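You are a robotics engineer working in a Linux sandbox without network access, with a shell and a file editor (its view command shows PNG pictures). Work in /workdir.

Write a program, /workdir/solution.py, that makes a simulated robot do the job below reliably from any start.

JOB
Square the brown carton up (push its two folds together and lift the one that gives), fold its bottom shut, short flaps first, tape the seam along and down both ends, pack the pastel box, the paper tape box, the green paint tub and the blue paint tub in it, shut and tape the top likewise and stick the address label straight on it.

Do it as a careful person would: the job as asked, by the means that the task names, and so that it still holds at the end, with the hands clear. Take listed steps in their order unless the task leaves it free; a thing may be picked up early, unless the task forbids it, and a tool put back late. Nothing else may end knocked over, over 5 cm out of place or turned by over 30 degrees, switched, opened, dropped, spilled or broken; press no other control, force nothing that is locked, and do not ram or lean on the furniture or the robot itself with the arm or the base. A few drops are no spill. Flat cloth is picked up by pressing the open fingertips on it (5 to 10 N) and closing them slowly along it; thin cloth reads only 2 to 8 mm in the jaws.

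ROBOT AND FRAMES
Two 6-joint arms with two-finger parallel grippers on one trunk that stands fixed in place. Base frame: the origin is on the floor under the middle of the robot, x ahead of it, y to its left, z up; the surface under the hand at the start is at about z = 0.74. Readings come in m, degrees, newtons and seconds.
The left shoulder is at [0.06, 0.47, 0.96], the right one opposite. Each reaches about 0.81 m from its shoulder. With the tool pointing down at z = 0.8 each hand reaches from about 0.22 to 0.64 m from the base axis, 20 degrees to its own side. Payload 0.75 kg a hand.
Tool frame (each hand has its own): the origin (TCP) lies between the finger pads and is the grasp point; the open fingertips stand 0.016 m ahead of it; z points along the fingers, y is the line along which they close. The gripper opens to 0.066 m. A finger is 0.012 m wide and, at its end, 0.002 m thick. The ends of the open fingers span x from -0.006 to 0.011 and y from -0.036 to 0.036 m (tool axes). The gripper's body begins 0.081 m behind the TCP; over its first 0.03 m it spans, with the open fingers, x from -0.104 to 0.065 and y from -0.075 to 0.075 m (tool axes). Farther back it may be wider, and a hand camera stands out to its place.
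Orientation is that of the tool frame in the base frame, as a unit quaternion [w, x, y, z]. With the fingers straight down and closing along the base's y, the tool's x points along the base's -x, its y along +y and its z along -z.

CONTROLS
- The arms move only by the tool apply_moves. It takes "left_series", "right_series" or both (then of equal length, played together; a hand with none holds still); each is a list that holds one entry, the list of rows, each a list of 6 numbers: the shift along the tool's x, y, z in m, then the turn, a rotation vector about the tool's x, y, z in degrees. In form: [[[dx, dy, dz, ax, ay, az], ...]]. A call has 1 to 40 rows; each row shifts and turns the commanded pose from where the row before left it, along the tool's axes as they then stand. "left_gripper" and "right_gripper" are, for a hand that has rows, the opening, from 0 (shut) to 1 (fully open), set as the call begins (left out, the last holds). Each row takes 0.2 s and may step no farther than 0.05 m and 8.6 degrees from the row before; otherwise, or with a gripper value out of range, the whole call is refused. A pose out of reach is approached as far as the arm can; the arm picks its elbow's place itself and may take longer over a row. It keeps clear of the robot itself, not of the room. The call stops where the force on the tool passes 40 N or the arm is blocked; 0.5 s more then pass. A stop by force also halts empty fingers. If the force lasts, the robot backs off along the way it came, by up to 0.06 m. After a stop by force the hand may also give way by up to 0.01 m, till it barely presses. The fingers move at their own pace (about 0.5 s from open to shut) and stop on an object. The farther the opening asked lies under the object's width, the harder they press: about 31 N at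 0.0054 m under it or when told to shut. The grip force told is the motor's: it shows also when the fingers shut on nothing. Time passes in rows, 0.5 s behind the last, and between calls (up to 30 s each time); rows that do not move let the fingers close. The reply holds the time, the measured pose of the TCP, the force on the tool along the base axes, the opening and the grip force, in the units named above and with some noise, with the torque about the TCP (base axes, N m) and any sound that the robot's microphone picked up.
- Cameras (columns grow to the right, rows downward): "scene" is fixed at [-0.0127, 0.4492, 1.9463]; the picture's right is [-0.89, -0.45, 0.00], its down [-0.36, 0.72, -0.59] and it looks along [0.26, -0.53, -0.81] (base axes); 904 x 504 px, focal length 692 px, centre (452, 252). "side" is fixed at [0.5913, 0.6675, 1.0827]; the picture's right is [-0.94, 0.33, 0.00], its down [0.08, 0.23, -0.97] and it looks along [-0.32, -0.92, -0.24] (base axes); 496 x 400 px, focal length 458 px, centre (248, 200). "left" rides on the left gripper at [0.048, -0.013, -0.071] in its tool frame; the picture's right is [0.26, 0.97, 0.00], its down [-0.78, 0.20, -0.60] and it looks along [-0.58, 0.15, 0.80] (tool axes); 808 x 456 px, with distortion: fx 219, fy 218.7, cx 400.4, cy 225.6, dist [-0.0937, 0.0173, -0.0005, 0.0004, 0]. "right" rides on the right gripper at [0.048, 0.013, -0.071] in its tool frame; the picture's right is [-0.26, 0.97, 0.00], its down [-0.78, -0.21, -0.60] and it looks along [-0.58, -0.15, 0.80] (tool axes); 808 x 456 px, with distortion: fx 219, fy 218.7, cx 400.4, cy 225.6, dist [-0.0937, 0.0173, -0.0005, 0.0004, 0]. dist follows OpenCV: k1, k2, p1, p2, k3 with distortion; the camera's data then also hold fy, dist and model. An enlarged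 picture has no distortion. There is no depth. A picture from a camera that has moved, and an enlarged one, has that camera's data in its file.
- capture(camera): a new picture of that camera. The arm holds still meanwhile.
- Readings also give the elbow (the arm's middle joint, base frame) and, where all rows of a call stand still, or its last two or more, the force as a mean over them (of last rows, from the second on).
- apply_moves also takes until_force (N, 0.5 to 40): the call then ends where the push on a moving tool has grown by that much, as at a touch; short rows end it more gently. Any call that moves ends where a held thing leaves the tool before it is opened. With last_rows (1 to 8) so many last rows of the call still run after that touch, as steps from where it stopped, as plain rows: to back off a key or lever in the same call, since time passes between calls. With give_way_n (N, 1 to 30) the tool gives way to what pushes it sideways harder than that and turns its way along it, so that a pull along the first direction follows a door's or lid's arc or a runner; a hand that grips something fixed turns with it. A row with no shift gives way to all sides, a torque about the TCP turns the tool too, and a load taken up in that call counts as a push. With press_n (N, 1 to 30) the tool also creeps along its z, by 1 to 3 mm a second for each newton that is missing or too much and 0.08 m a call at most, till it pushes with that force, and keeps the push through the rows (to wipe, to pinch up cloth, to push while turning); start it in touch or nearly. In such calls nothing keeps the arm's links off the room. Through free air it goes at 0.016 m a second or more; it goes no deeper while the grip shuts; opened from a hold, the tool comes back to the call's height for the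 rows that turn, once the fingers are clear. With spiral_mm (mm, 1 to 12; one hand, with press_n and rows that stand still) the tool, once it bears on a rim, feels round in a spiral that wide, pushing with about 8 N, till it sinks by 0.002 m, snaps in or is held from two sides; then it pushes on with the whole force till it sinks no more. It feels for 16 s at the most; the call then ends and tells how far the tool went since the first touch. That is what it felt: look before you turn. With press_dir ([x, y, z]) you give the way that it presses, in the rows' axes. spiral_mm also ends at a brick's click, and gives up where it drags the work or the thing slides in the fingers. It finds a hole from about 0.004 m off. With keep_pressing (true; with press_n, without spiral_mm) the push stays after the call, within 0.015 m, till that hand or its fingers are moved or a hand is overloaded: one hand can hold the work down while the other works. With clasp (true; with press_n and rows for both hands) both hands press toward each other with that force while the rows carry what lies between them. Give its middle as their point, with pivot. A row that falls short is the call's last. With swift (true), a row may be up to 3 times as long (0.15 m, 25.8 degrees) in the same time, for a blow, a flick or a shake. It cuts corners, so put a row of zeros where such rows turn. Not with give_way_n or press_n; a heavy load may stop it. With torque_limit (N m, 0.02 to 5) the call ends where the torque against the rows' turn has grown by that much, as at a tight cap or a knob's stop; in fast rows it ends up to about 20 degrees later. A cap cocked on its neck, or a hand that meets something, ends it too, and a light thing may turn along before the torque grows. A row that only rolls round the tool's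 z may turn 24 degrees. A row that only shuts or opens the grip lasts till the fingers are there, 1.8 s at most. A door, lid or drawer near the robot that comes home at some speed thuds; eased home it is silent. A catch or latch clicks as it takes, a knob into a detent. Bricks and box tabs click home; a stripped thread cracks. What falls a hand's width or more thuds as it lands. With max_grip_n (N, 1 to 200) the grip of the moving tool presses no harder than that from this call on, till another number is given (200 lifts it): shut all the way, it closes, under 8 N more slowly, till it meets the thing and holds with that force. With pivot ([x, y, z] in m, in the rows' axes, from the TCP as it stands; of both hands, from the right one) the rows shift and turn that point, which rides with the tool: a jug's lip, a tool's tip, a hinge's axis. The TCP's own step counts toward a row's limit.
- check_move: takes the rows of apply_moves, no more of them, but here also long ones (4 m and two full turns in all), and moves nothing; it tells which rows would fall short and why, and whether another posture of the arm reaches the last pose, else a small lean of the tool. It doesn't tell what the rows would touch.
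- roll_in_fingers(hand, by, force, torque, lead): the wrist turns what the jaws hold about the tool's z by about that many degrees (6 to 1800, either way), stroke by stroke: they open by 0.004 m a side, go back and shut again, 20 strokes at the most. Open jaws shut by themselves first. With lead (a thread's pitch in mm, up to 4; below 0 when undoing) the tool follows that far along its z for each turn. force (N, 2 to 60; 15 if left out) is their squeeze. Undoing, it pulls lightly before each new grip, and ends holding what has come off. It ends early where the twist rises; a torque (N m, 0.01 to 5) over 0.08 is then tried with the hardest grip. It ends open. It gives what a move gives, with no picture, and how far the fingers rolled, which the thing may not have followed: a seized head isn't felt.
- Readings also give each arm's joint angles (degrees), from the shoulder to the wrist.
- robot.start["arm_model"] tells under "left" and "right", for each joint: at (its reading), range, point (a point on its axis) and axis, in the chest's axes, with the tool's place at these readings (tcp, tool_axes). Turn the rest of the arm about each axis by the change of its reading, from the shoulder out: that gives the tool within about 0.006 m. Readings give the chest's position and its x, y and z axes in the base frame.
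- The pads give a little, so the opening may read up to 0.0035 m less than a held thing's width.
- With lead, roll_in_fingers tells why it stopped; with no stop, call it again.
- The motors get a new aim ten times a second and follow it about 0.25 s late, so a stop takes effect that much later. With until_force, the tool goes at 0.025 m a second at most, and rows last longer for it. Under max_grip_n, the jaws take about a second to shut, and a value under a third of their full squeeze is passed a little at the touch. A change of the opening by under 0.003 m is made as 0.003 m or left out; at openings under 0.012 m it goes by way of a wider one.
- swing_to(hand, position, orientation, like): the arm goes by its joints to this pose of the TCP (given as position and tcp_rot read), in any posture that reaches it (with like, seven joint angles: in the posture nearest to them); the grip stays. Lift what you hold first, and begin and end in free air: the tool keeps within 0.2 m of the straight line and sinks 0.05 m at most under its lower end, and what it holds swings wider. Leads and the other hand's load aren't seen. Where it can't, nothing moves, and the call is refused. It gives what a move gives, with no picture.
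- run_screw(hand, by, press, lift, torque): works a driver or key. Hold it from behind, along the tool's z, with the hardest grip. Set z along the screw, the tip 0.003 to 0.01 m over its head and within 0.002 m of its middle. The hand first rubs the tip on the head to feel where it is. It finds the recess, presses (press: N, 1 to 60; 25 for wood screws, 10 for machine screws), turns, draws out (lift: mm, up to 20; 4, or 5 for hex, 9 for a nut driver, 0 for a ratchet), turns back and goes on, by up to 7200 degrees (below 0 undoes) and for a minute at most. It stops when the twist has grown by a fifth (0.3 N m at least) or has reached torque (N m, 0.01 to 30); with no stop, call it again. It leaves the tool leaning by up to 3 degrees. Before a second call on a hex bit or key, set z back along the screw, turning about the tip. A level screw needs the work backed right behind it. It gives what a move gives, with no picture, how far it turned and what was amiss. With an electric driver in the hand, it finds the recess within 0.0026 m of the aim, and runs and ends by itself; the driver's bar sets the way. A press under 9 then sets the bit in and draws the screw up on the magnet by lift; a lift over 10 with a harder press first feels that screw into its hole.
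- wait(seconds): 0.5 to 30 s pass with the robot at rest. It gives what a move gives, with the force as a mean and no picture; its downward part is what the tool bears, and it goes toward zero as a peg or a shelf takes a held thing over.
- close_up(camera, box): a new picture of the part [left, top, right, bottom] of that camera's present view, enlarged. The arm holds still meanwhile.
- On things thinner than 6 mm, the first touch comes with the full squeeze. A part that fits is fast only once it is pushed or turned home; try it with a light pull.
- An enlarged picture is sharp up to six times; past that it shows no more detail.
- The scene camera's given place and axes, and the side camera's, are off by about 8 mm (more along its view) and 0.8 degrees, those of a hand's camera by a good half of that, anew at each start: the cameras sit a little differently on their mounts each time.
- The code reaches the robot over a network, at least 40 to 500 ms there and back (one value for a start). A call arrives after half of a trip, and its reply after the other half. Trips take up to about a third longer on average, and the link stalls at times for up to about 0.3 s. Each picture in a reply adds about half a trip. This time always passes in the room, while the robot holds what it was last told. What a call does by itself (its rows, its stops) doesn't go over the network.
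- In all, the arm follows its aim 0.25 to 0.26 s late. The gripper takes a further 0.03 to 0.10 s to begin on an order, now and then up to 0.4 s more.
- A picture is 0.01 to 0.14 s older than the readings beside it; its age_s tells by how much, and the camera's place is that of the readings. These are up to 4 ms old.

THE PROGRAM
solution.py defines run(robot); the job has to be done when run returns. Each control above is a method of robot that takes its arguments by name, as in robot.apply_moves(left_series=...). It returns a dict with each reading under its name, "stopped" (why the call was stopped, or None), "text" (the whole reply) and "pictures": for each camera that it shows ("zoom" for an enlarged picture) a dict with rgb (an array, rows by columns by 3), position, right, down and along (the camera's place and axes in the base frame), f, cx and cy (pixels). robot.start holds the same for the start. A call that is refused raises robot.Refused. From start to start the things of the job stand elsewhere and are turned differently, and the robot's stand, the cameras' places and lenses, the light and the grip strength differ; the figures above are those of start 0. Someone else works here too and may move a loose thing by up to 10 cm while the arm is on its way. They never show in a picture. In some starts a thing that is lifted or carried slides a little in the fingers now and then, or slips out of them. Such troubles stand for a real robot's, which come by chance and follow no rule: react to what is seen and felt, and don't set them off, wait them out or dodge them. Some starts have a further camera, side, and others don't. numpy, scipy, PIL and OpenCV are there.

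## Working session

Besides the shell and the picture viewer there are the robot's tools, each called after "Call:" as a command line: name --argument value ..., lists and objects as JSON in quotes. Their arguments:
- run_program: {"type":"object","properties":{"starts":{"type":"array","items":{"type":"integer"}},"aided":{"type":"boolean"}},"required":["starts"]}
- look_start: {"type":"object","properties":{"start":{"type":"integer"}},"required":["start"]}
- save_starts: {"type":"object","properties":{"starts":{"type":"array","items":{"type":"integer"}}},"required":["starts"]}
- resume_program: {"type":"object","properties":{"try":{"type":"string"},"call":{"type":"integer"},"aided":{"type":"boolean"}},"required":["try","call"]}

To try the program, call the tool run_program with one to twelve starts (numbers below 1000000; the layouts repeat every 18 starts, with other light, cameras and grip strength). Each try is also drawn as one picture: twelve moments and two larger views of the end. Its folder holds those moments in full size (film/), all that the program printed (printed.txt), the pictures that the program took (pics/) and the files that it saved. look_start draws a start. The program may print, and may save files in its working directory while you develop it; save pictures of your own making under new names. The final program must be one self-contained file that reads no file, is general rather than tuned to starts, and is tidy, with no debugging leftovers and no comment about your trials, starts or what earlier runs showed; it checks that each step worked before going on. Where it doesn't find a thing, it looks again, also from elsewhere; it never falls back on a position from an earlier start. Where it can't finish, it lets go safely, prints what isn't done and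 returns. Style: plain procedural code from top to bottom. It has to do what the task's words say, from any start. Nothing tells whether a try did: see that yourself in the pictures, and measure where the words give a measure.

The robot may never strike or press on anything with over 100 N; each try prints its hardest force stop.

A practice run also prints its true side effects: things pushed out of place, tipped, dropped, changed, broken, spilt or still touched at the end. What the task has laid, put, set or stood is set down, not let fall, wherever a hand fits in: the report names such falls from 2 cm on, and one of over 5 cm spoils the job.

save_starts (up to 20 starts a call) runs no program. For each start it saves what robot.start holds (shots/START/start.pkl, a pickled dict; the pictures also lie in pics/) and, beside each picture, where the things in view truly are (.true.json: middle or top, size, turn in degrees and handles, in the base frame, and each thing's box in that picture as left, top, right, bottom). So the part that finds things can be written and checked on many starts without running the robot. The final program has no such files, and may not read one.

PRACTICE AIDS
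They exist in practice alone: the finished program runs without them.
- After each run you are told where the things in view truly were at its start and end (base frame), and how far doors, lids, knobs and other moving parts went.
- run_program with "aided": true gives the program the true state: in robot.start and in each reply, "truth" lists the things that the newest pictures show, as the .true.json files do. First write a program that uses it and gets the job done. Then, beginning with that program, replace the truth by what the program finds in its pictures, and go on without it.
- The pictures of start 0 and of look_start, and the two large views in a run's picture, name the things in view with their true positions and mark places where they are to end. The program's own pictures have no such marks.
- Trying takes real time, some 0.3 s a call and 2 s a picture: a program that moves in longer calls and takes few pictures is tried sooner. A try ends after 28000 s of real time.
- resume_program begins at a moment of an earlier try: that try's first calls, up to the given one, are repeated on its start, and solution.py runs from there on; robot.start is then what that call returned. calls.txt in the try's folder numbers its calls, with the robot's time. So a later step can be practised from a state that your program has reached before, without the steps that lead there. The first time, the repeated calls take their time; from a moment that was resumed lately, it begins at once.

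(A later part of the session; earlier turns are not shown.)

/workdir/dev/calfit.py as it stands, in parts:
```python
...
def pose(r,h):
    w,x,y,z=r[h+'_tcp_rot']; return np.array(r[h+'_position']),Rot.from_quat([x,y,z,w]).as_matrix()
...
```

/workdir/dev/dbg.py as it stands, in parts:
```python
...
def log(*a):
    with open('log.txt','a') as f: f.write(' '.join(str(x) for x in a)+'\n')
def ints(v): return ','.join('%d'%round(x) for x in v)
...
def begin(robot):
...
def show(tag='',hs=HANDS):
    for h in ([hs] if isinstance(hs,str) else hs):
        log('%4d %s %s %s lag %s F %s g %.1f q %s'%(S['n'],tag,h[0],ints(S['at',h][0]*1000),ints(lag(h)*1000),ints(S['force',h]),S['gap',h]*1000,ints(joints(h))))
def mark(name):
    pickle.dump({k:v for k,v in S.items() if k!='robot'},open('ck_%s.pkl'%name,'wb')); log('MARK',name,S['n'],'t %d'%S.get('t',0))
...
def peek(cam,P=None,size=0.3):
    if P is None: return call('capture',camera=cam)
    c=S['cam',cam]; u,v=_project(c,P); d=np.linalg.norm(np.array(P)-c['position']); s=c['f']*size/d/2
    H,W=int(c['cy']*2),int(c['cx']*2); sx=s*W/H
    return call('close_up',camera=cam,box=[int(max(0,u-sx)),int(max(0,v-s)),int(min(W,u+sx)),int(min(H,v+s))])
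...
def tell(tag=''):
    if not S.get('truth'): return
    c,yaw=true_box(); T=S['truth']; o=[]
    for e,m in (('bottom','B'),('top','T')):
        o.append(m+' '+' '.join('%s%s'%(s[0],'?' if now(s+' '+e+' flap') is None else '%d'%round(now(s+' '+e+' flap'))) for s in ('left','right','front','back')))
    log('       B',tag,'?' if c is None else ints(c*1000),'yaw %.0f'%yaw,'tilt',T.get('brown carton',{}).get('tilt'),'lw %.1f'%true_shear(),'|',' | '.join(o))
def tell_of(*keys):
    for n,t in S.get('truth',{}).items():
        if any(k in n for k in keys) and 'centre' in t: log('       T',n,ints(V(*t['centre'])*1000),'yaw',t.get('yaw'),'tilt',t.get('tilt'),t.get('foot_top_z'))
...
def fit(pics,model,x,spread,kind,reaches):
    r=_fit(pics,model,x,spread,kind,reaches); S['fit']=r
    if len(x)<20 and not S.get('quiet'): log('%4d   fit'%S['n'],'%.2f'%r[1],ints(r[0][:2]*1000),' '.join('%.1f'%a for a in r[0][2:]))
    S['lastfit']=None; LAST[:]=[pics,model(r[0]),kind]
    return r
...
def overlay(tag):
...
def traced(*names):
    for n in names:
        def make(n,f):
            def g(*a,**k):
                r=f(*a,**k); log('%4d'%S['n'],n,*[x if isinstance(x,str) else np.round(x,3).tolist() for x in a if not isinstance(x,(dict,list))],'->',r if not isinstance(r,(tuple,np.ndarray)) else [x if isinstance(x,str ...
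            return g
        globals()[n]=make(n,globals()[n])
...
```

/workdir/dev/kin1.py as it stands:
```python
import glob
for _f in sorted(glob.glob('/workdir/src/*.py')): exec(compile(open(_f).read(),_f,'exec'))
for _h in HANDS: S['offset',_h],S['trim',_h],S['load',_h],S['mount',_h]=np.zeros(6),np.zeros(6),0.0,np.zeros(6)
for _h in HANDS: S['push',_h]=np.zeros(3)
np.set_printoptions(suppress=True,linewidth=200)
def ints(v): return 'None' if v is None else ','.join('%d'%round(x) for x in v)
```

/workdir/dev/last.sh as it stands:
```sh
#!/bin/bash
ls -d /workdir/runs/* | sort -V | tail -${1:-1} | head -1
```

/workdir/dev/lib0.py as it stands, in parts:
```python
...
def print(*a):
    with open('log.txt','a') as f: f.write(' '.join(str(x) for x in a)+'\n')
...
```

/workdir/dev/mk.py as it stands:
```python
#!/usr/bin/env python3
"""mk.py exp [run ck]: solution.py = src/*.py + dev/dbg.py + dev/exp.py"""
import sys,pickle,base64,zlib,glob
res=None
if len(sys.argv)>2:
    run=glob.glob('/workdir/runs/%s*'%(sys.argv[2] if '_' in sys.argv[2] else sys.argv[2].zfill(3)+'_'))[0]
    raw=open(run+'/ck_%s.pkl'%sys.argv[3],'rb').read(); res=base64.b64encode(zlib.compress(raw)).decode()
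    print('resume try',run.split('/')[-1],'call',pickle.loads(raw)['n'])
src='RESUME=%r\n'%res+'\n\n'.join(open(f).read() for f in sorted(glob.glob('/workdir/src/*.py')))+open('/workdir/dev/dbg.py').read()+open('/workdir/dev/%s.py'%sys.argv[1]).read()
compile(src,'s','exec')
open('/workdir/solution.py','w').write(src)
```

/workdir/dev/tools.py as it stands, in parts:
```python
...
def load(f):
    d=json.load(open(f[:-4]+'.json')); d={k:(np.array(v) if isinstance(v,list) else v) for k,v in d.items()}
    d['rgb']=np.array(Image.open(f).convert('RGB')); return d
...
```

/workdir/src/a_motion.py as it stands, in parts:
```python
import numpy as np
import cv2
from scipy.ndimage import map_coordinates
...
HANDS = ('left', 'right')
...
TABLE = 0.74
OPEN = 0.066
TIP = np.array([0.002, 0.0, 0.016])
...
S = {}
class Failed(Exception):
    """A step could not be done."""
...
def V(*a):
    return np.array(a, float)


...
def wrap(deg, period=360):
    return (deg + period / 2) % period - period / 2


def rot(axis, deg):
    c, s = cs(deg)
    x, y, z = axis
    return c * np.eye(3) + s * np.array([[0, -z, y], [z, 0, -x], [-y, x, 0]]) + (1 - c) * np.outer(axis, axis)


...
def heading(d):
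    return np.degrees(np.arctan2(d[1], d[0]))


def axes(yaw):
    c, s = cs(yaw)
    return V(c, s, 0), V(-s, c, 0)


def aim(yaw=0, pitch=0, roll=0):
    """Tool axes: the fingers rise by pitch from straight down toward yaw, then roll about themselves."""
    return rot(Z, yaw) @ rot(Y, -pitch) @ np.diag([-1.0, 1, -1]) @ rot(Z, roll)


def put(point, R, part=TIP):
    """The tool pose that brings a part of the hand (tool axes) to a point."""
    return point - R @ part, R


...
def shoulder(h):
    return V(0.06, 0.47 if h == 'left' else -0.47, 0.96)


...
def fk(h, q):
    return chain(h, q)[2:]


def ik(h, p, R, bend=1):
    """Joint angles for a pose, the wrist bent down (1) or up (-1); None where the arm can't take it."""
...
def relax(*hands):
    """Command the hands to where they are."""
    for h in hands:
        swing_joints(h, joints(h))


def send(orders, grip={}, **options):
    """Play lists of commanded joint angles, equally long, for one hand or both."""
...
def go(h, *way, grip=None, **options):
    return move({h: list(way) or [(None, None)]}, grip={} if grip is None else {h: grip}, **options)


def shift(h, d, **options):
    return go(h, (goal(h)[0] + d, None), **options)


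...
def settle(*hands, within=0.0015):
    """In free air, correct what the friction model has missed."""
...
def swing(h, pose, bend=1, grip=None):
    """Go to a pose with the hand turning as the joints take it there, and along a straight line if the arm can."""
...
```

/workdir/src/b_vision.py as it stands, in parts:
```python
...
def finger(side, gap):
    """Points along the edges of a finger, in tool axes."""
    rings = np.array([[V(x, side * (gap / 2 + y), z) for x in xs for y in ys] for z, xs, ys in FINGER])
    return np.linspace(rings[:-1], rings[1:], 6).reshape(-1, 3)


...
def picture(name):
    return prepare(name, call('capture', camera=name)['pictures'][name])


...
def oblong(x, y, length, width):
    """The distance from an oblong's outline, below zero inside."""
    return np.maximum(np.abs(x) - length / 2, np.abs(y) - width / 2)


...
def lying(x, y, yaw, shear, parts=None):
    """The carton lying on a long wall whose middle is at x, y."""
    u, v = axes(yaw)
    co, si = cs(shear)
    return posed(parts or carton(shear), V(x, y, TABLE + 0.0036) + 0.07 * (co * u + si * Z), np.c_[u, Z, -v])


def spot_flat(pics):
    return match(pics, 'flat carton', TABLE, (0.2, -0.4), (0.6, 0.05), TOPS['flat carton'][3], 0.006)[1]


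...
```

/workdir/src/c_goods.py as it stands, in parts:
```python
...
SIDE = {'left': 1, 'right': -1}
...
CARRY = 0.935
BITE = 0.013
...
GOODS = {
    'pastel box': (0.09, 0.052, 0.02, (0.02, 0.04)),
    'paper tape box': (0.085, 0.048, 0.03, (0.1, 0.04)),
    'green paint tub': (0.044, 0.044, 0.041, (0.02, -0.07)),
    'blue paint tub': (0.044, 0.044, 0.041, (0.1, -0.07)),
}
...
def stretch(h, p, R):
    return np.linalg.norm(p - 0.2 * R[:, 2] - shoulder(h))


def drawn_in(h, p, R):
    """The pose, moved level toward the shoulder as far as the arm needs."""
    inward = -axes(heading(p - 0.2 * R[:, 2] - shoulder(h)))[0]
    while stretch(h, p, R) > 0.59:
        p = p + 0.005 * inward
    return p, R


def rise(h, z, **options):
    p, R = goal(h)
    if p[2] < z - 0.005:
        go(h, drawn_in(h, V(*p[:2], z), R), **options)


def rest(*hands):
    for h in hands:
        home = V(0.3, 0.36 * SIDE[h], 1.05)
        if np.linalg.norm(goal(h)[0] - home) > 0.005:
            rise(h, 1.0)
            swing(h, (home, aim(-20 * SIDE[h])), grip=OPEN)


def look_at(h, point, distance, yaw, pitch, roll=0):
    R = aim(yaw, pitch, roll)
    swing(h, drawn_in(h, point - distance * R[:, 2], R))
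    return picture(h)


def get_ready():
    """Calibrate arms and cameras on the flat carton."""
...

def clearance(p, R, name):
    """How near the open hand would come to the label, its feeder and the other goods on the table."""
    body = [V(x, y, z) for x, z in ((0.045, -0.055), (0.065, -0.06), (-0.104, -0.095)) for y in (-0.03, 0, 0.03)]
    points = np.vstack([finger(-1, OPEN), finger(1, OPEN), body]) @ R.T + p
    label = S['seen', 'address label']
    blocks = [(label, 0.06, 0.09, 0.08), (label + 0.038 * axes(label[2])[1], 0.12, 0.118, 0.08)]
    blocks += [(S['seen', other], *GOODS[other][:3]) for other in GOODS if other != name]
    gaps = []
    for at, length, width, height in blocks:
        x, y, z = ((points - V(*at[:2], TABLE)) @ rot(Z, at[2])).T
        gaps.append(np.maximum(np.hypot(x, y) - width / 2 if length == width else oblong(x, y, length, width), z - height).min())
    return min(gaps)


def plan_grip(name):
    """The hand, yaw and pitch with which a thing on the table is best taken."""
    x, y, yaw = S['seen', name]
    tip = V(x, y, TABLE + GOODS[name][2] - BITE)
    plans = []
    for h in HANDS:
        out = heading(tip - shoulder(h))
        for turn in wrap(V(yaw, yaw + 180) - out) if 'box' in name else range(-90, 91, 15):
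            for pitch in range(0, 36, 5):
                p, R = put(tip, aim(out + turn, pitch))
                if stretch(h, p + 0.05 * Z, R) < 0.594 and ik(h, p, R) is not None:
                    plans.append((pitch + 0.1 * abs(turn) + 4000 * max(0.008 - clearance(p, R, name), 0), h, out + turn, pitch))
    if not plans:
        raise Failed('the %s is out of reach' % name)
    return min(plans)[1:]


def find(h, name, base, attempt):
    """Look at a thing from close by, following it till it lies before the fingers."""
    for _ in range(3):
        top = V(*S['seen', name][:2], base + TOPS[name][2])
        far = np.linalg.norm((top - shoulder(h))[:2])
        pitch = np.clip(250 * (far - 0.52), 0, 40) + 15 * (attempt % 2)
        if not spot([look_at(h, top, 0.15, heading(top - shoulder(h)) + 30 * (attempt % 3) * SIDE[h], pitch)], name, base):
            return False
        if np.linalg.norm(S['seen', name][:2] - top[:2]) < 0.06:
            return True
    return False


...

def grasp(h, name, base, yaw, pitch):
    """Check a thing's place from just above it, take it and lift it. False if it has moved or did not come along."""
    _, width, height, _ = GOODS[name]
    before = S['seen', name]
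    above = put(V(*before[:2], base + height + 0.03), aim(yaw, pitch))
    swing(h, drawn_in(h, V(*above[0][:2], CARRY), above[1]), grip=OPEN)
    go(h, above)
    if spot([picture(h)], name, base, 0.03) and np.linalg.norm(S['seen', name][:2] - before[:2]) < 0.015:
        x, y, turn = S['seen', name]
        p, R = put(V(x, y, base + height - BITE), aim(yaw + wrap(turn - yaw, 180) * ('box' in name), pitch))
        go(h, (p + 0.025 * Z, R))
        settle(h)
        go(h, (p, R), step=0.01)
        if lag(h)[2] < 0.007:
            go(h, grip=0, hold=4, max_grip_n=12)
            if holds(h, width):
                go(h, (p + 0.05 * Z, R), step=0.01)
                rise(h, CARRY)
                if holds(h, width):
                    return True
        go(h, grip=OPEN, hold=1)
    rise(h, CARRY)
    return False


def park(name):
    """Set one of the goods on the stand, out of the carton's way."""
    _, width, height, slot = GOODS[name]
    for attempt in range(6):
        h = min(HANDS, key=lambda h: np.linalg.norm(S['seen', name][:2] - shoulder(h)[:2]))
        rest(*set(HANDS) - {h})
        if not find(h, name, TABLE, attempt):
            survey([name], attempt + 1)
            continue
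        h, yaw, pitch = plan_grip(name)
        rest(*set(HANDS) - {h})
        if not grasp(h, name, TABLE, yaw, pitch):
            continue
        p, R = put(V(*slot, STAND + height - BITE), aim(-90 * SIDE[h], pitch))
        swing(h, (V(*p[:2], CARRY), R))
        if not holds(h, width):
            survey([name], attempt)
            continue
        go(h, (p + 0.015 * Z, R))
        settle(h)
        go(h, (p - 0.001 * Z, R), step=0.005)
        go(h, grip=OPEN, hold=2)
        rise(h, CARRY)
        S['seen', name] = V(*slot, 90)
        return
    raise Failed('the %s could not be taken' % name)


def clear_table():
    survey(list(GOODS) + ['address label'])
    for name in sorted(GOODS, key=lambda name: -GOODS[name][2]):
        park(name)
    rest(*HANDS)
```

Call:
run_program --starts '[2]' --aided true

```text
start 2: the program ran to its end; ended at 57 s after 63 calls; force stops 0; side effects: none; picture: runs/073_start2/film.png
truly, at the start (base frame, m): brown carton middle [0.469, -0.119, 0.742], turned -89.0 degrees; pastel box middle [0.483, 0.031, 0.75], turned -7.0 degrees; brown carton inside top [0.425, -0.12, 0.813], turned -89.0 degrees; paper tape box middle [0.33, 0.202, 0.755], turned -151.0 degrees; green paint tub middle [0.322, 0.088, 0.76], turned -79.0 degrees; blue paint tub middle [0.501, 0.202, 0.76], turned 74.0 degrees; address label middle [0.595, 0.095, 0.815], turned -61.0 degrees; brown carton back bottom flap middle [0.385, -0.26, 0.751], turned to 0.0 degrees (shut 90.0, open 0.0); brown carton front bottom flap middle [0.383, -0.12, 0.742], turned to 0.0 degrees (shut 90.0, open 0.0); brown carton left bottom flap middle [0.387, -0.09, 0.748], turned to 0.0 degrees (shut 90.0, open 0.0); brown carton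 back wall middle [0.472, -0.259, 0.751], turned to 178.0 degrees (shut 90.0, open 0.0); brown carton left wall middle [0.469, -0.089, 0.748], turned to 2.0 degrees (shut 90.0, open 0.0); brown carton left top flap middle [0.551, -0.088, 0.748], turned to 0.0 degrees (shut 90.0, open 0.0); brown carton back top flap middle [0.558, -0.258, 0.751], turned to 0.0 degrees (shut 90.0, open 0.0); brown carton front top flap middle [0.556, -0.118, 0.742], turned to 0.0 degrees (shut 90.0, open 0.0); green brush pen cap middle [0.317, 0.34, 0.768], turned -90.0 degrees
truly, at the end (base frame, m): brown carton middle [0.469, -0.119, 0.742], turned -89.0 degrees; pastel box middle [0.483, 0.031, 0.75], turned -7.0 degrees; brown carton inside top [0.425, -0.12, 0.813], turned -89.0 degrees; paper tape box middle [0.33, 0.202, 0.755], turned -151.0 degrees; green paint tub middle [0.322, 0.088, 0.76], turned -79.0 degrees; blue paint tub middle [0.501, 0.202, 0.76], turned 74.0 degrees; address label middle [0.595, 0.095, 0.815], turned -61.0 degrees; brown carton left bottom flap middle [0.387, -0.09, 0.748], turned to 0.0 degrees (shut 90.0, open 0.0); brown carton front bottom flap middle [0.383, -0.12, 0.742], turned to 0.0 degrees (shut 90.0, open 0.0); orange brush pen cap middle [0.317, 0.38, 0.768], turned -90.0 degrees; green brush pen cap middle [0.317, 0.34, 0.768], turned -90.0 degrees; pink brush pen cap middle [0.317, 0.42, 0.768], turned -90.0 degrees; blue brush pen cap middle [0.317, 0.46, 0.768], turned -90.0 degrees; red brush pen cap middle [0.317, 0.5, 0.768], turned -90.0 degrees; brown carton back bottom flap middle [0.385, -0.26, 0.751], turned to 0.0 degrees (shut 90.0, open 0.0); cap board middle [0.317, 0.46, 0.751], turned -90.0 degrees
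truly, parts that move: brown carton back bottom flap turns from 90 (shut) to 0 (open) degrees: 0 at the start, 0 to 0 on the way, 0 at the end; brown carton front bottom flap turns from 90 (shut) to 0 (open) degrees: 0 at the start, 0 to 0 on the way, 0 at the end; brown carton left bottom flap turns from 90 (shut) to 0 (open) degrees: 0 at the start, 0 to 0 on the way, 0 at the end; brown carton back wall turns from 90 (shut) to 0 (open) degrees: 178 at the start, 178 to 178 on the way, 178 at the end; brown carton left wall turns from 90 (shut) to 0 (open) degrees: 2 at the start, 2 to 2 on the way, 2 at the end; brown carton left top flap turns from 90 (shut) to 0 (open) degrees: 0 at the start, 0 to 0 on the way, 0 at the end; brown carton back top flap turns from 90 (shut) to 0 (open) degrees: 0 at the start, 0 to 0 on the way, 0 at the end; brown carton front top flap turns from 90 (shut) to 0 (open) degrees: 0 at the start, 0 to 0 on the way, 0 at the end
```

```bash
cd /workdir; cat $(dev/last.sh)/log.txt
```

```text
60 0 0 ['826', '826', '782', '-', '-']
0 0 0 ['790', '-', '-', '-', '-']
0 0 180 ['798', '-', '-', '-', '-']
0 -15 0 ['-', '-', '-', '-', '-']
0 -30 0 ['-', '-', '-', '-', '-']
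0 -15 180 ['-', '-', '-', '-', '-']
30 0 0 ['826', '794', '-', '-', '-']
90 0 0 ['826', '826', '778', '-', '-']
150 15 0 ['826', '782', '-', '-', '-']
120 15 0 ['830', '818', '766', '-', '-']
every row is in reach
['stopped', 'text', 'every row is in reach', 'truth', 'pictures']
END call 13 t 55
```

```bash
cd /workdir; python3 - <<'E'
s=open('src/c_goods.py').read()
s=s.replace('''"""How near the open hand would come to the label, its feeder and the other goods on the table."""''','''"""How near the open hand would come to the stand, the label, its feeder and the other goods."""''')
s=s.replace("blocks = [(label, 0.06, 0.09, 0.08), (label + 0.038 * axes(label[2])[1], 0.12, 0.118, 0.08)]","blocks = [(V(0, 0, 0), 0.34, 1.0, 0.1), (label, 0.06, 0.09, 0.08), (label + 0.038 * axes(label[2])[1], 0.12, 0.118, 0.08)]")
a=s.index('def plan_grip('); b=s.index('def find(')
s=s[:a]+'''def plan_grip(name):
    """The hand, its pitch and its axes with which a thing on the table is best taken."""
    x, y, yaw = S['seen', name]
    tip = V(x, y, TABLE + GOODS[name][2] - BITE)
    best = np.inf, None
    for h in HANDS:
        out = heading(tip - shoulder(h))
        turns = wrap(V(yaw, yaw + 180) - out) if 'box' in name else range(-90, 91, 15)
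        for turn, pitch, tilt in product(turns, range(0, 36, 5), (0, -6, 6, -12, 12)):
            p, R = put(tip, rot(axes(out + turn)[0], tilt) @ aim(out + turn, pitch))
            cost = pitch + 0.1 * abs(turn) + 2 * abs(tilt)
            if cost < best[0] and stretch(h, p + 0.05 * Z, R) < 0.594 and ik(h, p, R) is not None:
                cost += 5000 * max(0.009 - clearance(p, R, name), 0)
                best = min(best, (cost, (h, pitch, R)), key=lambda plan: plan[0])
    if best[1] is None:
        raise Failed('the %s is out of reach' % name)
    return best[1]


'''+s[b:]
s=s.replace("def grasp(h, name, base, yaw, pitch):","def grasp(h, name, base, R):")
s=s.replace("above = put(V(*before[:2], base + height + 0.03), aim(yaw, pitch))","above = put(V(*before[:2], base + height + 0.03), R)")
s=s.replace("""        x, y, turn = S['seen', name]
        p, R = put(V(x, y, base + height - BITE), aim(yaw + wrap(turn - yaw, 180) * ('box' in name), pitch))""","""        x, y, yaw = S['seen', name]
        p, R = put(V(x, y, base + height - BITE), rot(Z, wrap(yaw - before[2], 180)) @ R)""")
s=s.replace("h, yaw, pitch = plan_grip(name)","h, pitch, R = plan_grip(name)").replace("grasp(h, name, TABLE, yaw, pitch)","grasp(h, name, TABLE, R)")
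open('src/c_goods.py','w').write(s)
s=open('src/a_motion.py').read()
s=s.replace("import numpy as np\n","from itertools import product\n\nimport numpy as np\n",1)
open('src/a_motion.py','w').write(s)
E
cat > dev/lays.py <<'E'
import json,glob
def layout(s):
    T={}
    for f in glob.glob('/workdir/shots/%d/pics/*.true.json'%s):
        d=json.load(open(f)); d=d if isinstance(d,list) else d.get('things',d.get('truth'))
        for t in d: T[t['name']]=t
    return T
E
cat > dev/t10.py <<'E'
from kin1 import *
from lays import *
for s in range(18):
    T=layout(s); o=[]
    for n in list(GOODS)+['address label']: S['seen',n]=V(*T[n]['centre'][:2],T[n]['yaw'])
    for n in sorted(GOODS,key=lambda n:-GOODS[n][2]):
        h,pitch,R=plan_grip(n); p=put(V(*S['seen',n][:2],TABLE+GOODS[n][2]-BITE),R)[0]
        o.append('%s %s y%4d p%2d t%3d c%3d'%(n[:3],h[0],heading(-R[:,0]),pitch,np.degrees(np.arcsin(R[2,1])),1000*clearance(p,R,n))); S['seen',n]=V(*GOODS[n][3],90)
    print('%2d'%s,' | '.join(o))
E
cd dev; python3 t10.py
```

```text
 0 gre l y -66 p 0 t  0 c 27 | blu l y -61 p 0 t  0 c 17 | pap l y   4 p 0 t  0 c 18 | pas r y  12 p 0 t  0 c 27
 1 gre l y-154 p30 t  0 c 11 | blu l y  -3 p 0 t  0 c 15 | pap l y -96 p 0 t  0 c 62 | pas l y-165 p10 t  0 c 15
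 2 gre l y -55 p 0 t  0 c 52 | blu l y -31 p 0 t  0 c 22 | pap l y  28 p 0 t  0 c 89 | pas l y  -7 p10 t  0 c 15
 3 gre l y -62 p 0 t  0 c 25 | blu l y -58 p 0 t  0 c 23 | pap l y -52 p10 t  0 c  8 | pas l y -13 p 0 t  0 c 40
 4 gre l y -65 p 0 t  0 c 11 | blu l y -55 p 0 t  0 c 34 | pap l y   5 p 0 t  0 c 22 | pas r y  70 p 0 t  0 c 25
 5 gre l y -57 p 0 t  0 c 12 | blu l y -34 p 0 t  0 c 44 | pap l y -32 p 0 t  0 c 24 | pas l y  -2 p 0 t  0 c 36
 6 gre l y -64 p 0 t  0 c 38 | blu l y -39 p 0 t  0 c 20 | pap l y-100 p 0 t  0 c 20 | pas l y -94 p 0 t  0 c 58
 7 gre r y  43 p10 t  0 c 28 | blu l y -94 p 0 t  0 c  9 | pap l y -26 p 0 t  0 c 39 | pas l y  -3 p 0 t  0 c 63
 8 gre l y -61 p 0 t  0 c 15 | blu l y -48 p15 t  0 c 17 | pap l y  42 p 0 t  0 c 38 | pas l y  -3 p 0 t  0 c 37
 9 gre r y  36 p30 t  0 c 49 | blu l y -48 p 0 t  0 c 30 | pap l y  15 p 5 t  0 c 13 | pas l y   0 p 0 t  0 c 37
10 gre l y -65 p 0 t  0 c 19 | blu l y -52 p 0 t  0 c 23 | pap l y -25 p 0 t  0 c 48 | pas l y-117 p 0 t  0 c 10
11 gre r y  45 p 0 t  6 c  6 | blu l y -64 p 0 t  0 c 34 | pap r y 105 p 0 t-12 c -8 | pas r y   8 p 0 t  0 c 42
12 gre l y -47 p 0 t  0 c 28 | blu l y-163 p20 t  0 c 10 | pap r y  70 p 0 t 12 c  2 | pas l y -71 p 0 t  0 c 25
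13 gre l y -54 p 0 t  0 c 38 | blu l y -60 p 0 t -6 c 11 | pap l y -32 p10 t  0 c 11 | pas r y  16 p 0 t  0 c 30
14 gre l y -39 p 0 t  0 c 12 | blu l y -50 p 0 t  0 c 71 | pap l y-157 p 0 t  0 c 12 | pas r y  -3 p 0 t  0 c 11
15 gre l y -67 p 0 t  0 c  8 | blu l y -56 p 0 t  0 c 43 | pap l y -38 p 0 t  0 c 24 | pas l y  -4 p 0 t  0 c 40
16 gre l y-164 p20 t  0 c 11 | blu l y -35 p 0 t  0 c 52 | pap r y  41 p 0 t  0 c 25 | pas l y  38 p 0 t  0 c 11
17 gre l y -58 p 0 t  0 c 40 | blu l y -60 p 0 t  0 c 41 | pap l y  43 p 0 t  0 c 13 | pas r y  60 p30 t-12 c  9
```

```bash
cd /workdir; python3 - <<'E'
s=open('src/c_goods.py').read()
a=s.index('def plan_grip('); b=s.index('def find(')
s=s[:a]+'''def plan_grip(name):
    """The hand, its pitch, its axes and how far off the middle, with which a thing on the table is best taken."""
    x, y, yaw = S['seen', name]
    tip = V(x, y, TABLE + GOODS[name][2] - BITE)
    best = np.inf, None
    for h in HANDS:
        out = heading(tip - shoulder(h))
        yaws, offs = (V(yaw, yaw + 180), (0, -0.02, 0.02)) if 'box' in name else (out + np.arange(-90, 91, 15), [0])
        for off, tilt, pitch, way in product(offs, (0, -6, 6, -12, 12), range(0, 36, 5), yaws):
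            along = axes(way)[0]
            p, R = put(tip + off * along, rot(along, tilt) @ aim(way, pitch))
            cost = pitch + 0.1 * abs(wrap(way - out)) + 2 * abs(tilt) + 1500 * abs(off)
            if cost < best[0] and stretch(h, p + 0.05 * Z, R) < 0.594 and ik(h, p, R) is not None:
                cost += 7000 * max(0.008 - clearance(p, R, name), 0)
                best = min(best, (cost, (h, pitch, R, off * along)), key=lambda plan: plan[0])
    if best[1] is None:
        raise Failed('the %s is out of reach' % name)
    return best[1]


'''+s[b:]
s=s.replace("def grasp(h, name, base, R):","def grasp(h, name, base, R, off=0):")
s=s.replace("above = put(V(*before[:2], base + height + 0.03), R)","above = put(V(*before[:2], base + height + 0.03) + off, R)")
s=s.replace("put(V(x, y, base + height - BITE), rot","put(V(x, y, base + height - BITE) + off, rot")
s=s.replace("h, pitch, R = plan_grip(name)","h, pitch, R, off = plan_grip(name)").replace("grasp(h, name, TABLE, R)","grasp(h, name, TABLE, R, off)")
open('src/c_goods.py','w').write(s)
E
sed -i 's/h,pitch,R=plan_grip(n); p=put(V(\*S\[.seen.,n\]\[:2\],TABLE+GOODS\[n\]\[2\]-BITE),R)/h,pitch,R,off=plan_grip(n); p=put(V(*S["seen",n][:2],TABLE+GOODS[n][2]-BITE)+off,R)/; s/%s %s y%4d/%s %s o%2d y%4d/; s/n\[:3\],h\[0\],/n[:3],h[0],1000*np.linalg.norm(off),/' dev/t10.py; cd dev; python3 t10.py | grep -E "^(11|12|13|16|17| 1)"
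```

```text
 1 gre l o 0 y-154 p30 t  0 c 11 | blu l o 0 y -18 p 0 t  0 c  8 | pap l o 0 y -96 p 0 t  0 c 62 | pas l o 0 y-165 p 5 t  0 c  7
11 gre r o 0 y  45 p 0 t  6 c  6 | blu l o 0 y -64 p 0 t  0 c 34 | pap r o 0 y 105 p 0 t-12 c -8 | pas r o 0 y   9 p 0 t  0 c 42
12 gre l o 0 y -47 p 0 t  0 c 28 | blu l o 0 y-163 p20 t  0 c 10 | pap l o 0 y-103 p30 t-12 c  8 | pas l o 0 y -71 p 0 t  0 c 25
13 gre l o 0 y -54 p 0 t  0 c 38 | blu l o 0 y -60 p 0 t -6 c 11 | pap l o 0 y -32 p 5 t  0 c  7 | pas r o 0 y  17 p 0 t  0 c 30
16 gre l o 0 y-164 p20 t  0 c 11 | blu l o 0 y -35 p 0 t  0 c 52 | pap r o 0 y  42 p 0 t  0 c 25 | pas l o 0 y  39 p 0 t  0 c 11
17 gre l o 0 y -58 p 0 t  0 c 40 | blu l o 0 y -60 p 0 t  0 c 41 | pap l o 0 y  43 p 0 t  0 c 13 | pas r o 0 y  60 p30 t-12 c  9
```

```bash
cd /workdir/dev; cat > t11.py <<'E'
from kin1 import *
from lays import *
T=layout(11); n='paper tape box'
for k in list(GOODS)+['address label']: S['seen',k]=V(*T[k]['centre'][:2],T[k]['yaw'])
for k in GOODS:
    if 'tub' in k: S['seen',k]=V(*GOODS[k][3],90)
tip=V(*S['seen',n][:2],0.757)
for way in (105,-75):
  for off in (-0.03,-0.02,0,0.02,0.03):
    print(way,off,[[int(1000*clearance(*put(tip+off*axes(way)[0],rot(axes(way)[0],t)@aim(way,p)),n)) for t in (-12,0,12)] for p in (0,20,35)])
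print(T['address label'],T[n])
E
python3 t11.py
```

```text
105 -0.03 [[-12, -16, -24], [1, -6, -17], [2, -9, -18]]
105 -0.02 [[-12, -20, -29], [-8, -10, -16], [-4, -7, -17]]
105 0 [[-8, -16, -17], [-9, -19, -26], [-10, -19, -21]]
105 0.02 [[-10, -19, -28], [-14, -17, -19], [-13, -17, -23]]
105 0.03 [[-8, -17, -19], [-12, -24, -26], [-15, -21, -23]]
-75 -0.03 [[-28, -19, -10], [-15, -14, -6], [-9, -8, -4]]
-75 -0.02 [[-23, -21, -12], [-23, -18, -8], [-16, -13, -6]]
-75 0 [[-22, -18, -9], [-19, -15, -10], [-27, -20, -10]]
-75 0.02 [[-19, -16, -13], [-26, -23, -12], [-21, -18, -14]]
-75 0.03 [[-17, -8, -5], [-26, -22, -14], [-27, -25, -16]]
{'name': 'address label', 'centre': [0.473, 0.043, 0.815], 'size': [0.06, 0.09, 0.0], 'yaw': -87.0, 'tilt': 0, 'foot_top_z': [0.814, 0.816], 'box': [373, 199, 416, 245]} {'name': 'paper tape box', 'centre': [0.395, 0.02, 0.755], 'size': [0.085, 0.048, 0.03], 'yaw': 105.0, 'tilt': 0, 'foot_top_z': [0.74, 0.77], 'box': [364, 148, 417, 183]}
```

View /workdir/shots/11/pics/000_scene.png

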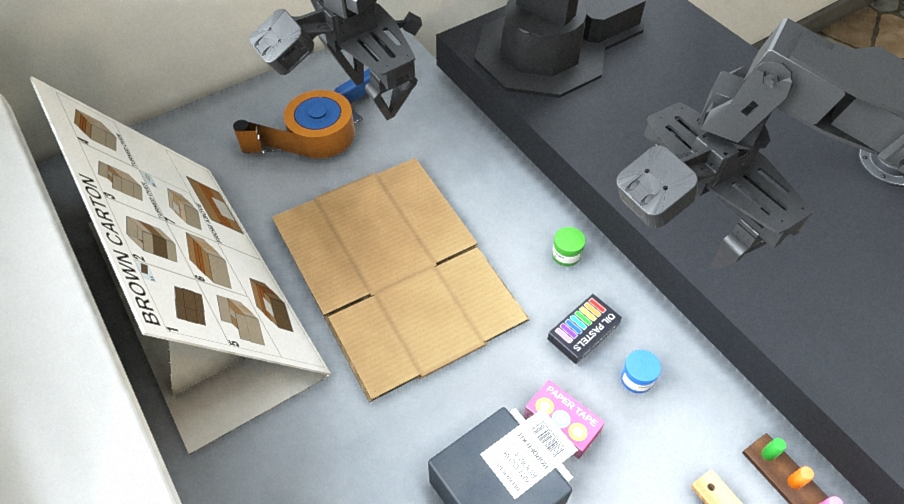

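```bash
cd /workdir; python3 - <<'E'
s=open('src/c_goods.py').read()
a=s.index('def clearance('); b=s.index('def find(')
s=s[:a]+'''def clearance(points, name):
    """How near some points come to the stand, the label, its feeder and the other goods."""
    label = S['seen', 'address label']
    blocks = [(V(0, 0, 0), 0.34, 1.0, 0.1), (label, 0.06, 0.09, 0.08), (label + 0.038 * axes(label[2])[1], 0.12, 0.118, 0.08)]
    blocks += [(S['seen', other], *GOODS[other][:3]) for other in GOODS if other != name]
    gaps = []
    for at, length, width, height in blocks:
        x, y, z = ((points - V(*at[:2], TABLE)) @ rot(Z, at[2])).T
        gaps.append(np.maximum(np.hypot(x, y) - width / 2 if length == width else oblong(x, y, length, width), z - height).min())
    return min(gaps)


def plan_grip(name):
    """The hand, pitch and axes with which a thing on the table is best taken, and the room that the hand then has."""
    x, y, yaw = S['seen', name]
    body = [V(x, y, z) for x, z in ((0.045, -0.055), (0.065, -0.06), (-0.104, -0.095)) for y in (-0.03, 0, 0.03)]
    hand = np.vstack([finger(-1, OPEN), finger(1, OPEN), body])
    tip = V(x, y, TABLE + GOODS[name][2] - BITE)
    best = np.inf, None
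    for h in HANDS:
        out = heading(tip - shoulder(h))
        ways = (yaw, yaw + 180) if 'box' in name else out + np.arange(-90, 91, 15)
        for tilt, pitch, way in product((0, -6, 6), range(0, 36, 5), ways):
            p, R = put(tip, rot(axes(way)[0], tilt) @ aim(way, pitch))
            cost = pitch + 0.1 * abs(wrap(way - out)) + 2 * abs(tilt)
            if cost < best[0] and stretch(h, p + 0.05 * Z, R) < 0.594 and ik(h, p, R) is not None:
                room = clearance(hand @ R.T + p, name)
                best = min(best, (cost + 5000 * max(0.008 - room, 0), (h, pitch, R, room)), key=lambda plan: plan[0])
    if best[1] is None:
        raise Failed('the %s is out of reach' % name)
    return best[1]


def slide(h, start, end, force, grip, part=TIP):
    """Press on a thing at one (point, axes) and draw it over the table to another."""
    swing(h, drawn_in(h, *put(V(*start[0][:2], CARRY), start[1])), grip=grip)
    go(h, put(start[0] + 0.012 * Z, start[1], part))
    settle(h)
    go(h, put(*start, part), step=0.005)
    S['push', h] = -force * Z
    go(h)
    go(h, put(*end, part), step=0.008, turn=2)
    S['push', h] = 0 * Z
    shift(h, 0.04 * Z, step=0.01)
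    rise(h, CARRY)


def pull_clear(h, name, R):
    """Draw a box that is hemmed in to where there is more room."""
    top = V(*S['seen', name][:2], TABLE + GOODS[name][2])
    free = max((top + 0.04 * axes(way)[0] for way in range(0, 360, 30)), key=lambda p: clearance(p[None], name))
    slide(h, (top, R), (free, R), 5, 0)


'''+s[b:]
s=s.replace("def grasp(h, name, base, R, off=0):","def grasp(h, name, base, R):")
s=s.replace("base + height + 0.03) + off, R)","base + height + 0.03), R)").replace("base + height - BITE) + off, rot","base + height - BITE), rot")
s=s.replace("h, pitch, R, off = plan_grip(name)","h, pitch, R, room = plan_grip(name)").replace("        if not grasp(h, name, TABLE, R, off):","""        if room < 0.004 and 'box' in name and attempt < 3:
            pull_clear(h, name, R)
            continue
        if not grasp(h, name, TABLE, R):""")
s=s.replace("for attempt in range(6):\n        h = min","for attempt in range(8):\n        h = min")
open('src/c_goods.py','w').write(s)
E
cat > src/d_square.py <<'E'
# ------------------------------------------------------ squaring the carton

def both(pose, *args):
    return {h: pose(h, *args) for h in HANDS}


def see_lying(pics, shears):
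    """The middle of the wall that the carton lies on, its yaw and how far the carton stands open."""
    x, y, yaw = S['seen', 'flat carton']
    fits = [fit(pics, lambda x: lying(*x), [x, y, yaw, shear], [0.01, 0.02, 5, 15], 'tan', (25, 15, 8, 4, 3)) for shear in shears]
    (x, y, yaw, shear), share = max(fits, key=lambda found: found[1])
    if share < 0.45:
        return None
    S['seen', 'flat carton'] = V(x, y, yaw)
    return V(x, y, TABLE), yaw, shear


def find_lying(shears):
    """Look at the lying carton from both sides, with the hands out of the way."""
    for attempt in range(4):
        middle = V(*S['seen', 'flat carton'][:2], TABLE) - 0.04 * Y
        rise('left', CARRY)
        rise('right', CARRY)
        pics = [look_at(h, middle + 0.05 * Z, 0.27 + 0.02 * attempt, -(65 + 10 * attempt) * SIDE[h], 42) for h in HANDS]
        pics.append(picture('scene'))
        if attempt or max(shears) < 10:
            S['seen', 'flat carton'] = spot_flat(pics)
        found = see_lying(pics, shears if attempt == 0 else range(2, 100, 16))
        if found:
            return found
    raise Failed('the carton was not made out')


def bring_flat():
    """Draw the flat carton to where both arms reach its folds and the label is out of its way."""
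    label = S['seen', 'address label']
    target = V(0.325, min(-0.13, label[1] - 0.2) if label[0] < 0.54 else -0.13, TABLE)
    for attempt in range(4):
        c, yaw, shear = find_lying([2])
        if np.linalg.norm(c - target) < 0.02 and abs(yaw + 90) < 6 or attempt == 3 or shear > 10:
            return c, yaw
        rest('left')
        slide('right', (c + 0.08 * axes(yaw)[0] + 0.0075 * Z, aim(yaw + 90)), (target - 0.08 * Y + 0.0075 * Z, aim(0)), 8, OPEN)
        S['seen', 'flat carton'] = V(*target[:2], -90)


def touch_table(h, point, R):
    """Set the shut fingers down lightly; gives the height at which the hand reads the table."""
    swing(h, put(point + 0.07 * Z, R), grip=0)
    go(h, put(point + 0.008 * Z, R), max_grip_n=200)
    settle(h)
    go(h, put(point - 0.005 * Z, R), step=0.003, hold=1)
    return (S['at', h][0] + R @ TIP)[2]


def open_up(c, yaw):
    """Push the two folds together and lift the right one; then bend the carton past square, so that it stays open."""
    u, v = axes(yaw)
    c = c - 0.015 * v
    fence, R = c - 0.105 * u, aim(yaw + 180, 12, 90)
    low = touch_table('left', fence - 0.003 * u, aim(yaw, 42, -65)); show('touch','left'); log('low',low)
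    go('left', put(V(*fence[:2], low - 0.001), aim(yaw, 42, -65)))
    level = touch_table('right', c + 0.261 * u, R); show('touch','right'); log('level',level)
    go('right', put(V(*(c + 0.256 * u)[:2], level + 0.004), R), put(V(*(c + 0.243 * u)[:2], level + 0.004), R), step=0.005); show('near'); tell()
    order = S['order', 'right']
    p, Q = fk('right', order)
    send({'right': [order] * 10 + [ik('right', p + 0.005 * k * Z, Q) for k in range(1, 7)]}, press_n=22, press_dir=(Q.T @ -u).tolist())
    show('pressed'); tell()
    relax('right'); show('relaxed'); tell()
E
cat > dev/p3.py <<'E'
traced('grasp','pull_clear')
@guarded
def run(robot):
    begin(robot); get_ready(); t=S['truth']['brown carton']; log('cal %.2f'%S['fit'][1],ints(1000*(S['seen','flat carton'][:2]-t['centre'][:2])))
    clear_table(); peek('scene'); tell_of('box','tub'); mark('a')
    c,yaw=bring_flat(); overlay('flat'); tell_of('gun'); t=S['truth']['brown carton']; log('true',t['centre'],t['yaw']); mark('b')
    open_up(c,yaw); peek('scene',c,0.4)
E
python3 dev/mk.py p3
```

```text
(no output)
```

Call:
run_program --starts '[11,12]' --aided true

```text
start 11: the program ran to its end; ended at 394 s after 186 calls; force stops 0; side effects: kit carton left is still touched; kit paint green is still touched; kit paint blue is still touched; kit pastels is still touched; kit tapes is still touched; kit carton back is still touched; picture: runs/074_start11/film.png
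truly, at the start (base frame, m): brown carton middle [0.453, -0.225, 0.742], turned -94.0 degrees; pastel box middle [0.289, -0.065, 0.75], turned 9.0 degrees; brown carton inside top [0.409, -0.222, 0.813], turned -94.0 degrees; paper tape box middle [0.395, 0.02, 0.755], turned 105.0 degrees; green paint tub middle [0.228, -0.177, 0.76], turned 74.0 degrees; blue paint tub middle [0.276, 0.027, 0.76], turned -175.0 degrees; address label middle [0.473, 0.043, 0.815], turned -87.0 degrees; brown carton back wall middle [0.443, -0.365, 0.751], turned to 178.0 degrees (shut 90.0, open 0.0); brown carton back bottom flap middle [0.357, -0.359, 0.751], turned to 0.0 degrees (shut 90.0, open 0.0); brown carton back top flap middle [0.529, -0.371, 0.751], turned to 0.0 degrees (shut 90.0, open 0.0); brown carton left wall middle [0.455, -0.195, 0.748], turned to 2.0 degrees (shut 90.0, open 0.0); brown carton front bottom flap middle [0.367, -0.219, 0.742], turned to 0.0 degrees (shut 90.0, open 0.0); brown carton left bottom flap middle [0.373, -0.189, 0.748], turned to 0.0 degrees (shut 90.0, open 0.0); brown carton front top flap middle [0.539, -0.231, 0.742], turned to 0.0 degrees (shut 90.0, open 0.0); brown carton left top flap middle [0.537, -0.201, 0.748], turned to 0.0 degrees (shut 90.0, open 0.0); green brush pen cap middle [0.217, 0.19, 0.768], turned -90.0 degrees
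truly, at the end (base frame, m): brown carton middle [0.34, -0.152, 0.749], turned -92.0 degrees; pastel box middle [0.019, 0.041, 0.843], turned 90.0 degrees; brown carton inside top [0.296, -0.145, 0.82], turned -92.0 degrees; paper tape box middle [0.099, 0.039, 0.848], turned 90.0 degrees; green paint tub middle [0.019, -0.064, 0.853], turned 156.0 degrees; blue paint tub middle [0.098, -0.072, 0.853], turned 158.0 degrees; address label middle [0.473, 0.043, 0.815], turned -87.0 degrees; brown carton right wall middle [0.335, -0.321, 0.764], turned to 2.0 degrees (shut 90.0, open 0.0); brown carton left wall middle [0.341, -0.121, 0.753], turned to 2.0 degrees (shut 90.0, open 0.0); brown carton right bottom flap middle [0.253, -0.319, 0.764], turned to -0.0 degrees (shut 90.0, open 0.0); brown carton back wall middle [0.336, -0.291, 0.768], turned to 178.0 degrees (shut 90.0, open 0.0); brown carton left bottom flap middle [0.259, -0.119, 0.753], turned to 0.0 degrees (shut 90.0, open 0.0); brown carton left top flap middle [0.423, -0.124, 0.753], turned to 0.0 degrees (shut 90.0, open 0.0); brown carton back bottom flap middle [0.25, -0.288, 0.768], turned to 0.0 degrees (shut 90.0, open 0.0); brown carton front bottom flap middle [0.254, -0.149, 0.749], turned to 0.0 degrees (shut 90.0, open 0.0); brown carton back top flap middle [0.422, -0.293, 0.768], turned to 0.0 degrees (shut 90.0, open 0.0)
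truly, parts that move: brown carton back wall turns from 90 (shut) to 0 (open) degrees: 178 at the start, 178 to 178 on the way, 178 at the end; brown carton back bottom flap turns from 90 (shut) to 0 (open) degrees: 0 at the start, 0 to 0 on the way, 0 at the end; brown carton back top flap turns from 90 (shut) to 0 (open) degrees: 0 at the start, 0 to 0 on the way, 0 at the end; brown carton left wall turns from 90 (shut) to 0 (open) degrees: 2 at the start, 2 to 2 on the way, 2 at the end; brown carton front bottom flap turns from 90 (shut) to 0 (open) degrees: 0 at the start, 0 to 0 on the way, 0 at the end; brown carton left bottom flap turns from 90 (shut) to 0 (open) degrees: 0 at the start, 0 to 0 on the way, 0 at the end; brown carton front top flap turns from 90 (shut) to 0 (open) degrees: 0 at the start, 0 to 0 on the way, 0 at the end; brown carton left top flap turns from 90 (shut) to 0 (open) degrees: 0 at the start, 0 to 0 on the way, 0 at the end

start 12: the program ran to its end; ended at 452 s after 188 calls; force stops 1, the hardest at 51 N; side effects: kit carton left is still touched; kit paint green is still touched; kit paint blue is still touched; kit pastels is still touched; kit tapes is still touched; kit carton back is still touched; picture: runs/074_start12/film.png
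truly, at the start (base frame, m): brown carton middle [0.365, -0.162, 0.742], turned -110.0 degrees; pastel box middle [0.366, 0.089, 0.75], turned -71.0 degrees; brown carton inside top [0.323, -0.146, 0.813], turned -110.0 degrees; paper tape box middle [0.226, 0.086, 0.755], turned 70.0 degrees; green paint tub middle [0.321, 0.185, 0.76], turned 151.0 degrees; blue paint tub middle [0.215, -0.038, 0.76], turned 165.0 degrees; address label middle [0.525, 0.083, 0.815], turned -97.0 degrees; brown carton left wall middle [0.376, -0.134, 0.748], turned to 2.0 degrees (shut 90.0, open 0.0); brown carton back wall middle [0.317, -0.293, 0.751], turned to 178.0 degrees (shut 90.0, open 0.0); brown carton front top flap middle [0.446, -0.192, 0.742], turned to 0.0 degrees (shut 90.0, open 0.0); brown carton left top flap middle [0.453, -0.162, 0.748], turned to 0.0 degrees (shut 90.0, open 0.0); brown carton back top flap middle [0.398, -0.323, 0.751], turned to 0.0 degrees (shut 90.0, open 0.0); brown carton front bottom flap middle [0.284, -0.132, 0.742], turned to 0.0 degrees (shut 90.0, open 0.0); brown carton left bottom flap middle [0.298, -0.105, 0.748], turned to 0.0 degrees (shut 90.0, open 0.0); brown carton back bottom flap middle [0.236, -0.263, 0.751], turned to 0.0 degrees (shut 90.0, open 0.0); label feeder middle [0.562, 0.079, 0.777], turned -97.0 degrees
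truly, at the end (base frame, m): brown carton middle [0.333, -0.125, 0.748], turned -95.0 degrees; pastel box middle [0.012, 0.042, 0.843], turned -91.0 degrees; brown carton inside top [0.289, -0.117, 0.82], turned -95.0 degrees; paper tape box middle [0.098, 0.037, 0.848], turned 90.0 degrees; green paint tub middle [0.012, -0.069, 0.853], turned 107.0 degrees; blue paint tub middle [0.091, -0.068, 0.853], turned -123.0 degrees; address label middle [0.525, 0.083, 0.815], turned -97.0 degrees; brown carton right wall middle [0.319, -0.294, 0.761], turned to 2.0 degrees (shut 90.0, open 0.0); brown carton left wall middle [0.335, -0.095, 0.752], turned to 2.0 degrees (shut 90.0, open 0.0); brown carton left bottom flap middle [0.253, -0.088, 0.752], turned to 0.0 degrees (shut 90.0, open 0.0); brown carton right bottom flap middle [0.236, -0.287, 0.761], turned to -0.0 degrees (shut 90.0, open 0.0); brown carton back wall middle [0.321, -0.264, 0.766], turned to 178.0 degrees (shut 90.0, open 0.0); brown carton left top flap middle [0.417, -0.102, 0.752], turned to 0.0 degrees (shut 90.0, open 0.0); brown carton back bottom flap middle [0.235, -0.256, 0.766], turned to 0.0 degrees (shut 90.0, open 0.0); brown carton front bottom flap middle [0.247, -0.118, 0.748], turned to 0.0 degrees (shut 90.0, open 0.0); brown carton back top flap middle [0.407, -0.271, 0.766], turned to 0.0 degrees (shut 90.0, open 0.0)
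truly, parts that move: brown carton left wall turns from 90 (shut) to 0 (open) degrees: 2 at the start, 2 to 2 on the way, 2 at the end; brown carton back wall turns from 90 (shut) to 0 (open) degrees: 178 at the start, 178 to 178 on the way, 178 at the end; brown carton front top flap turns from 90 (shut) to 0 (open) degrees: 0 at the start, 0 to 0 on the way, 0 at the end; brown carton left top flap turns from 90 (shut) to 0 (open) degrees: 0 at the start, 0 to 0 on the way, 0 at the end; brown carton back top flap turns from 90 (shut) to 0 (open) degrees: 0 at the start, 0 to 0 on the way, 0 at the end; brown carton front bottom flap turns from 90 (shut) to 0 (open) degrees: 0 at the start, 0 to 0 on the way, 0 at the end; brown carton left bottom flap turns from 90 (shut) to 0 (open) degrees: 0 at the start, 0 to 0 on the way, 0 at the end; brown carton back bottom flap turns from 90 (shut) to 0 (open) degrees: 0 at the start, 0 to 0 on the way, 0 at the end
```

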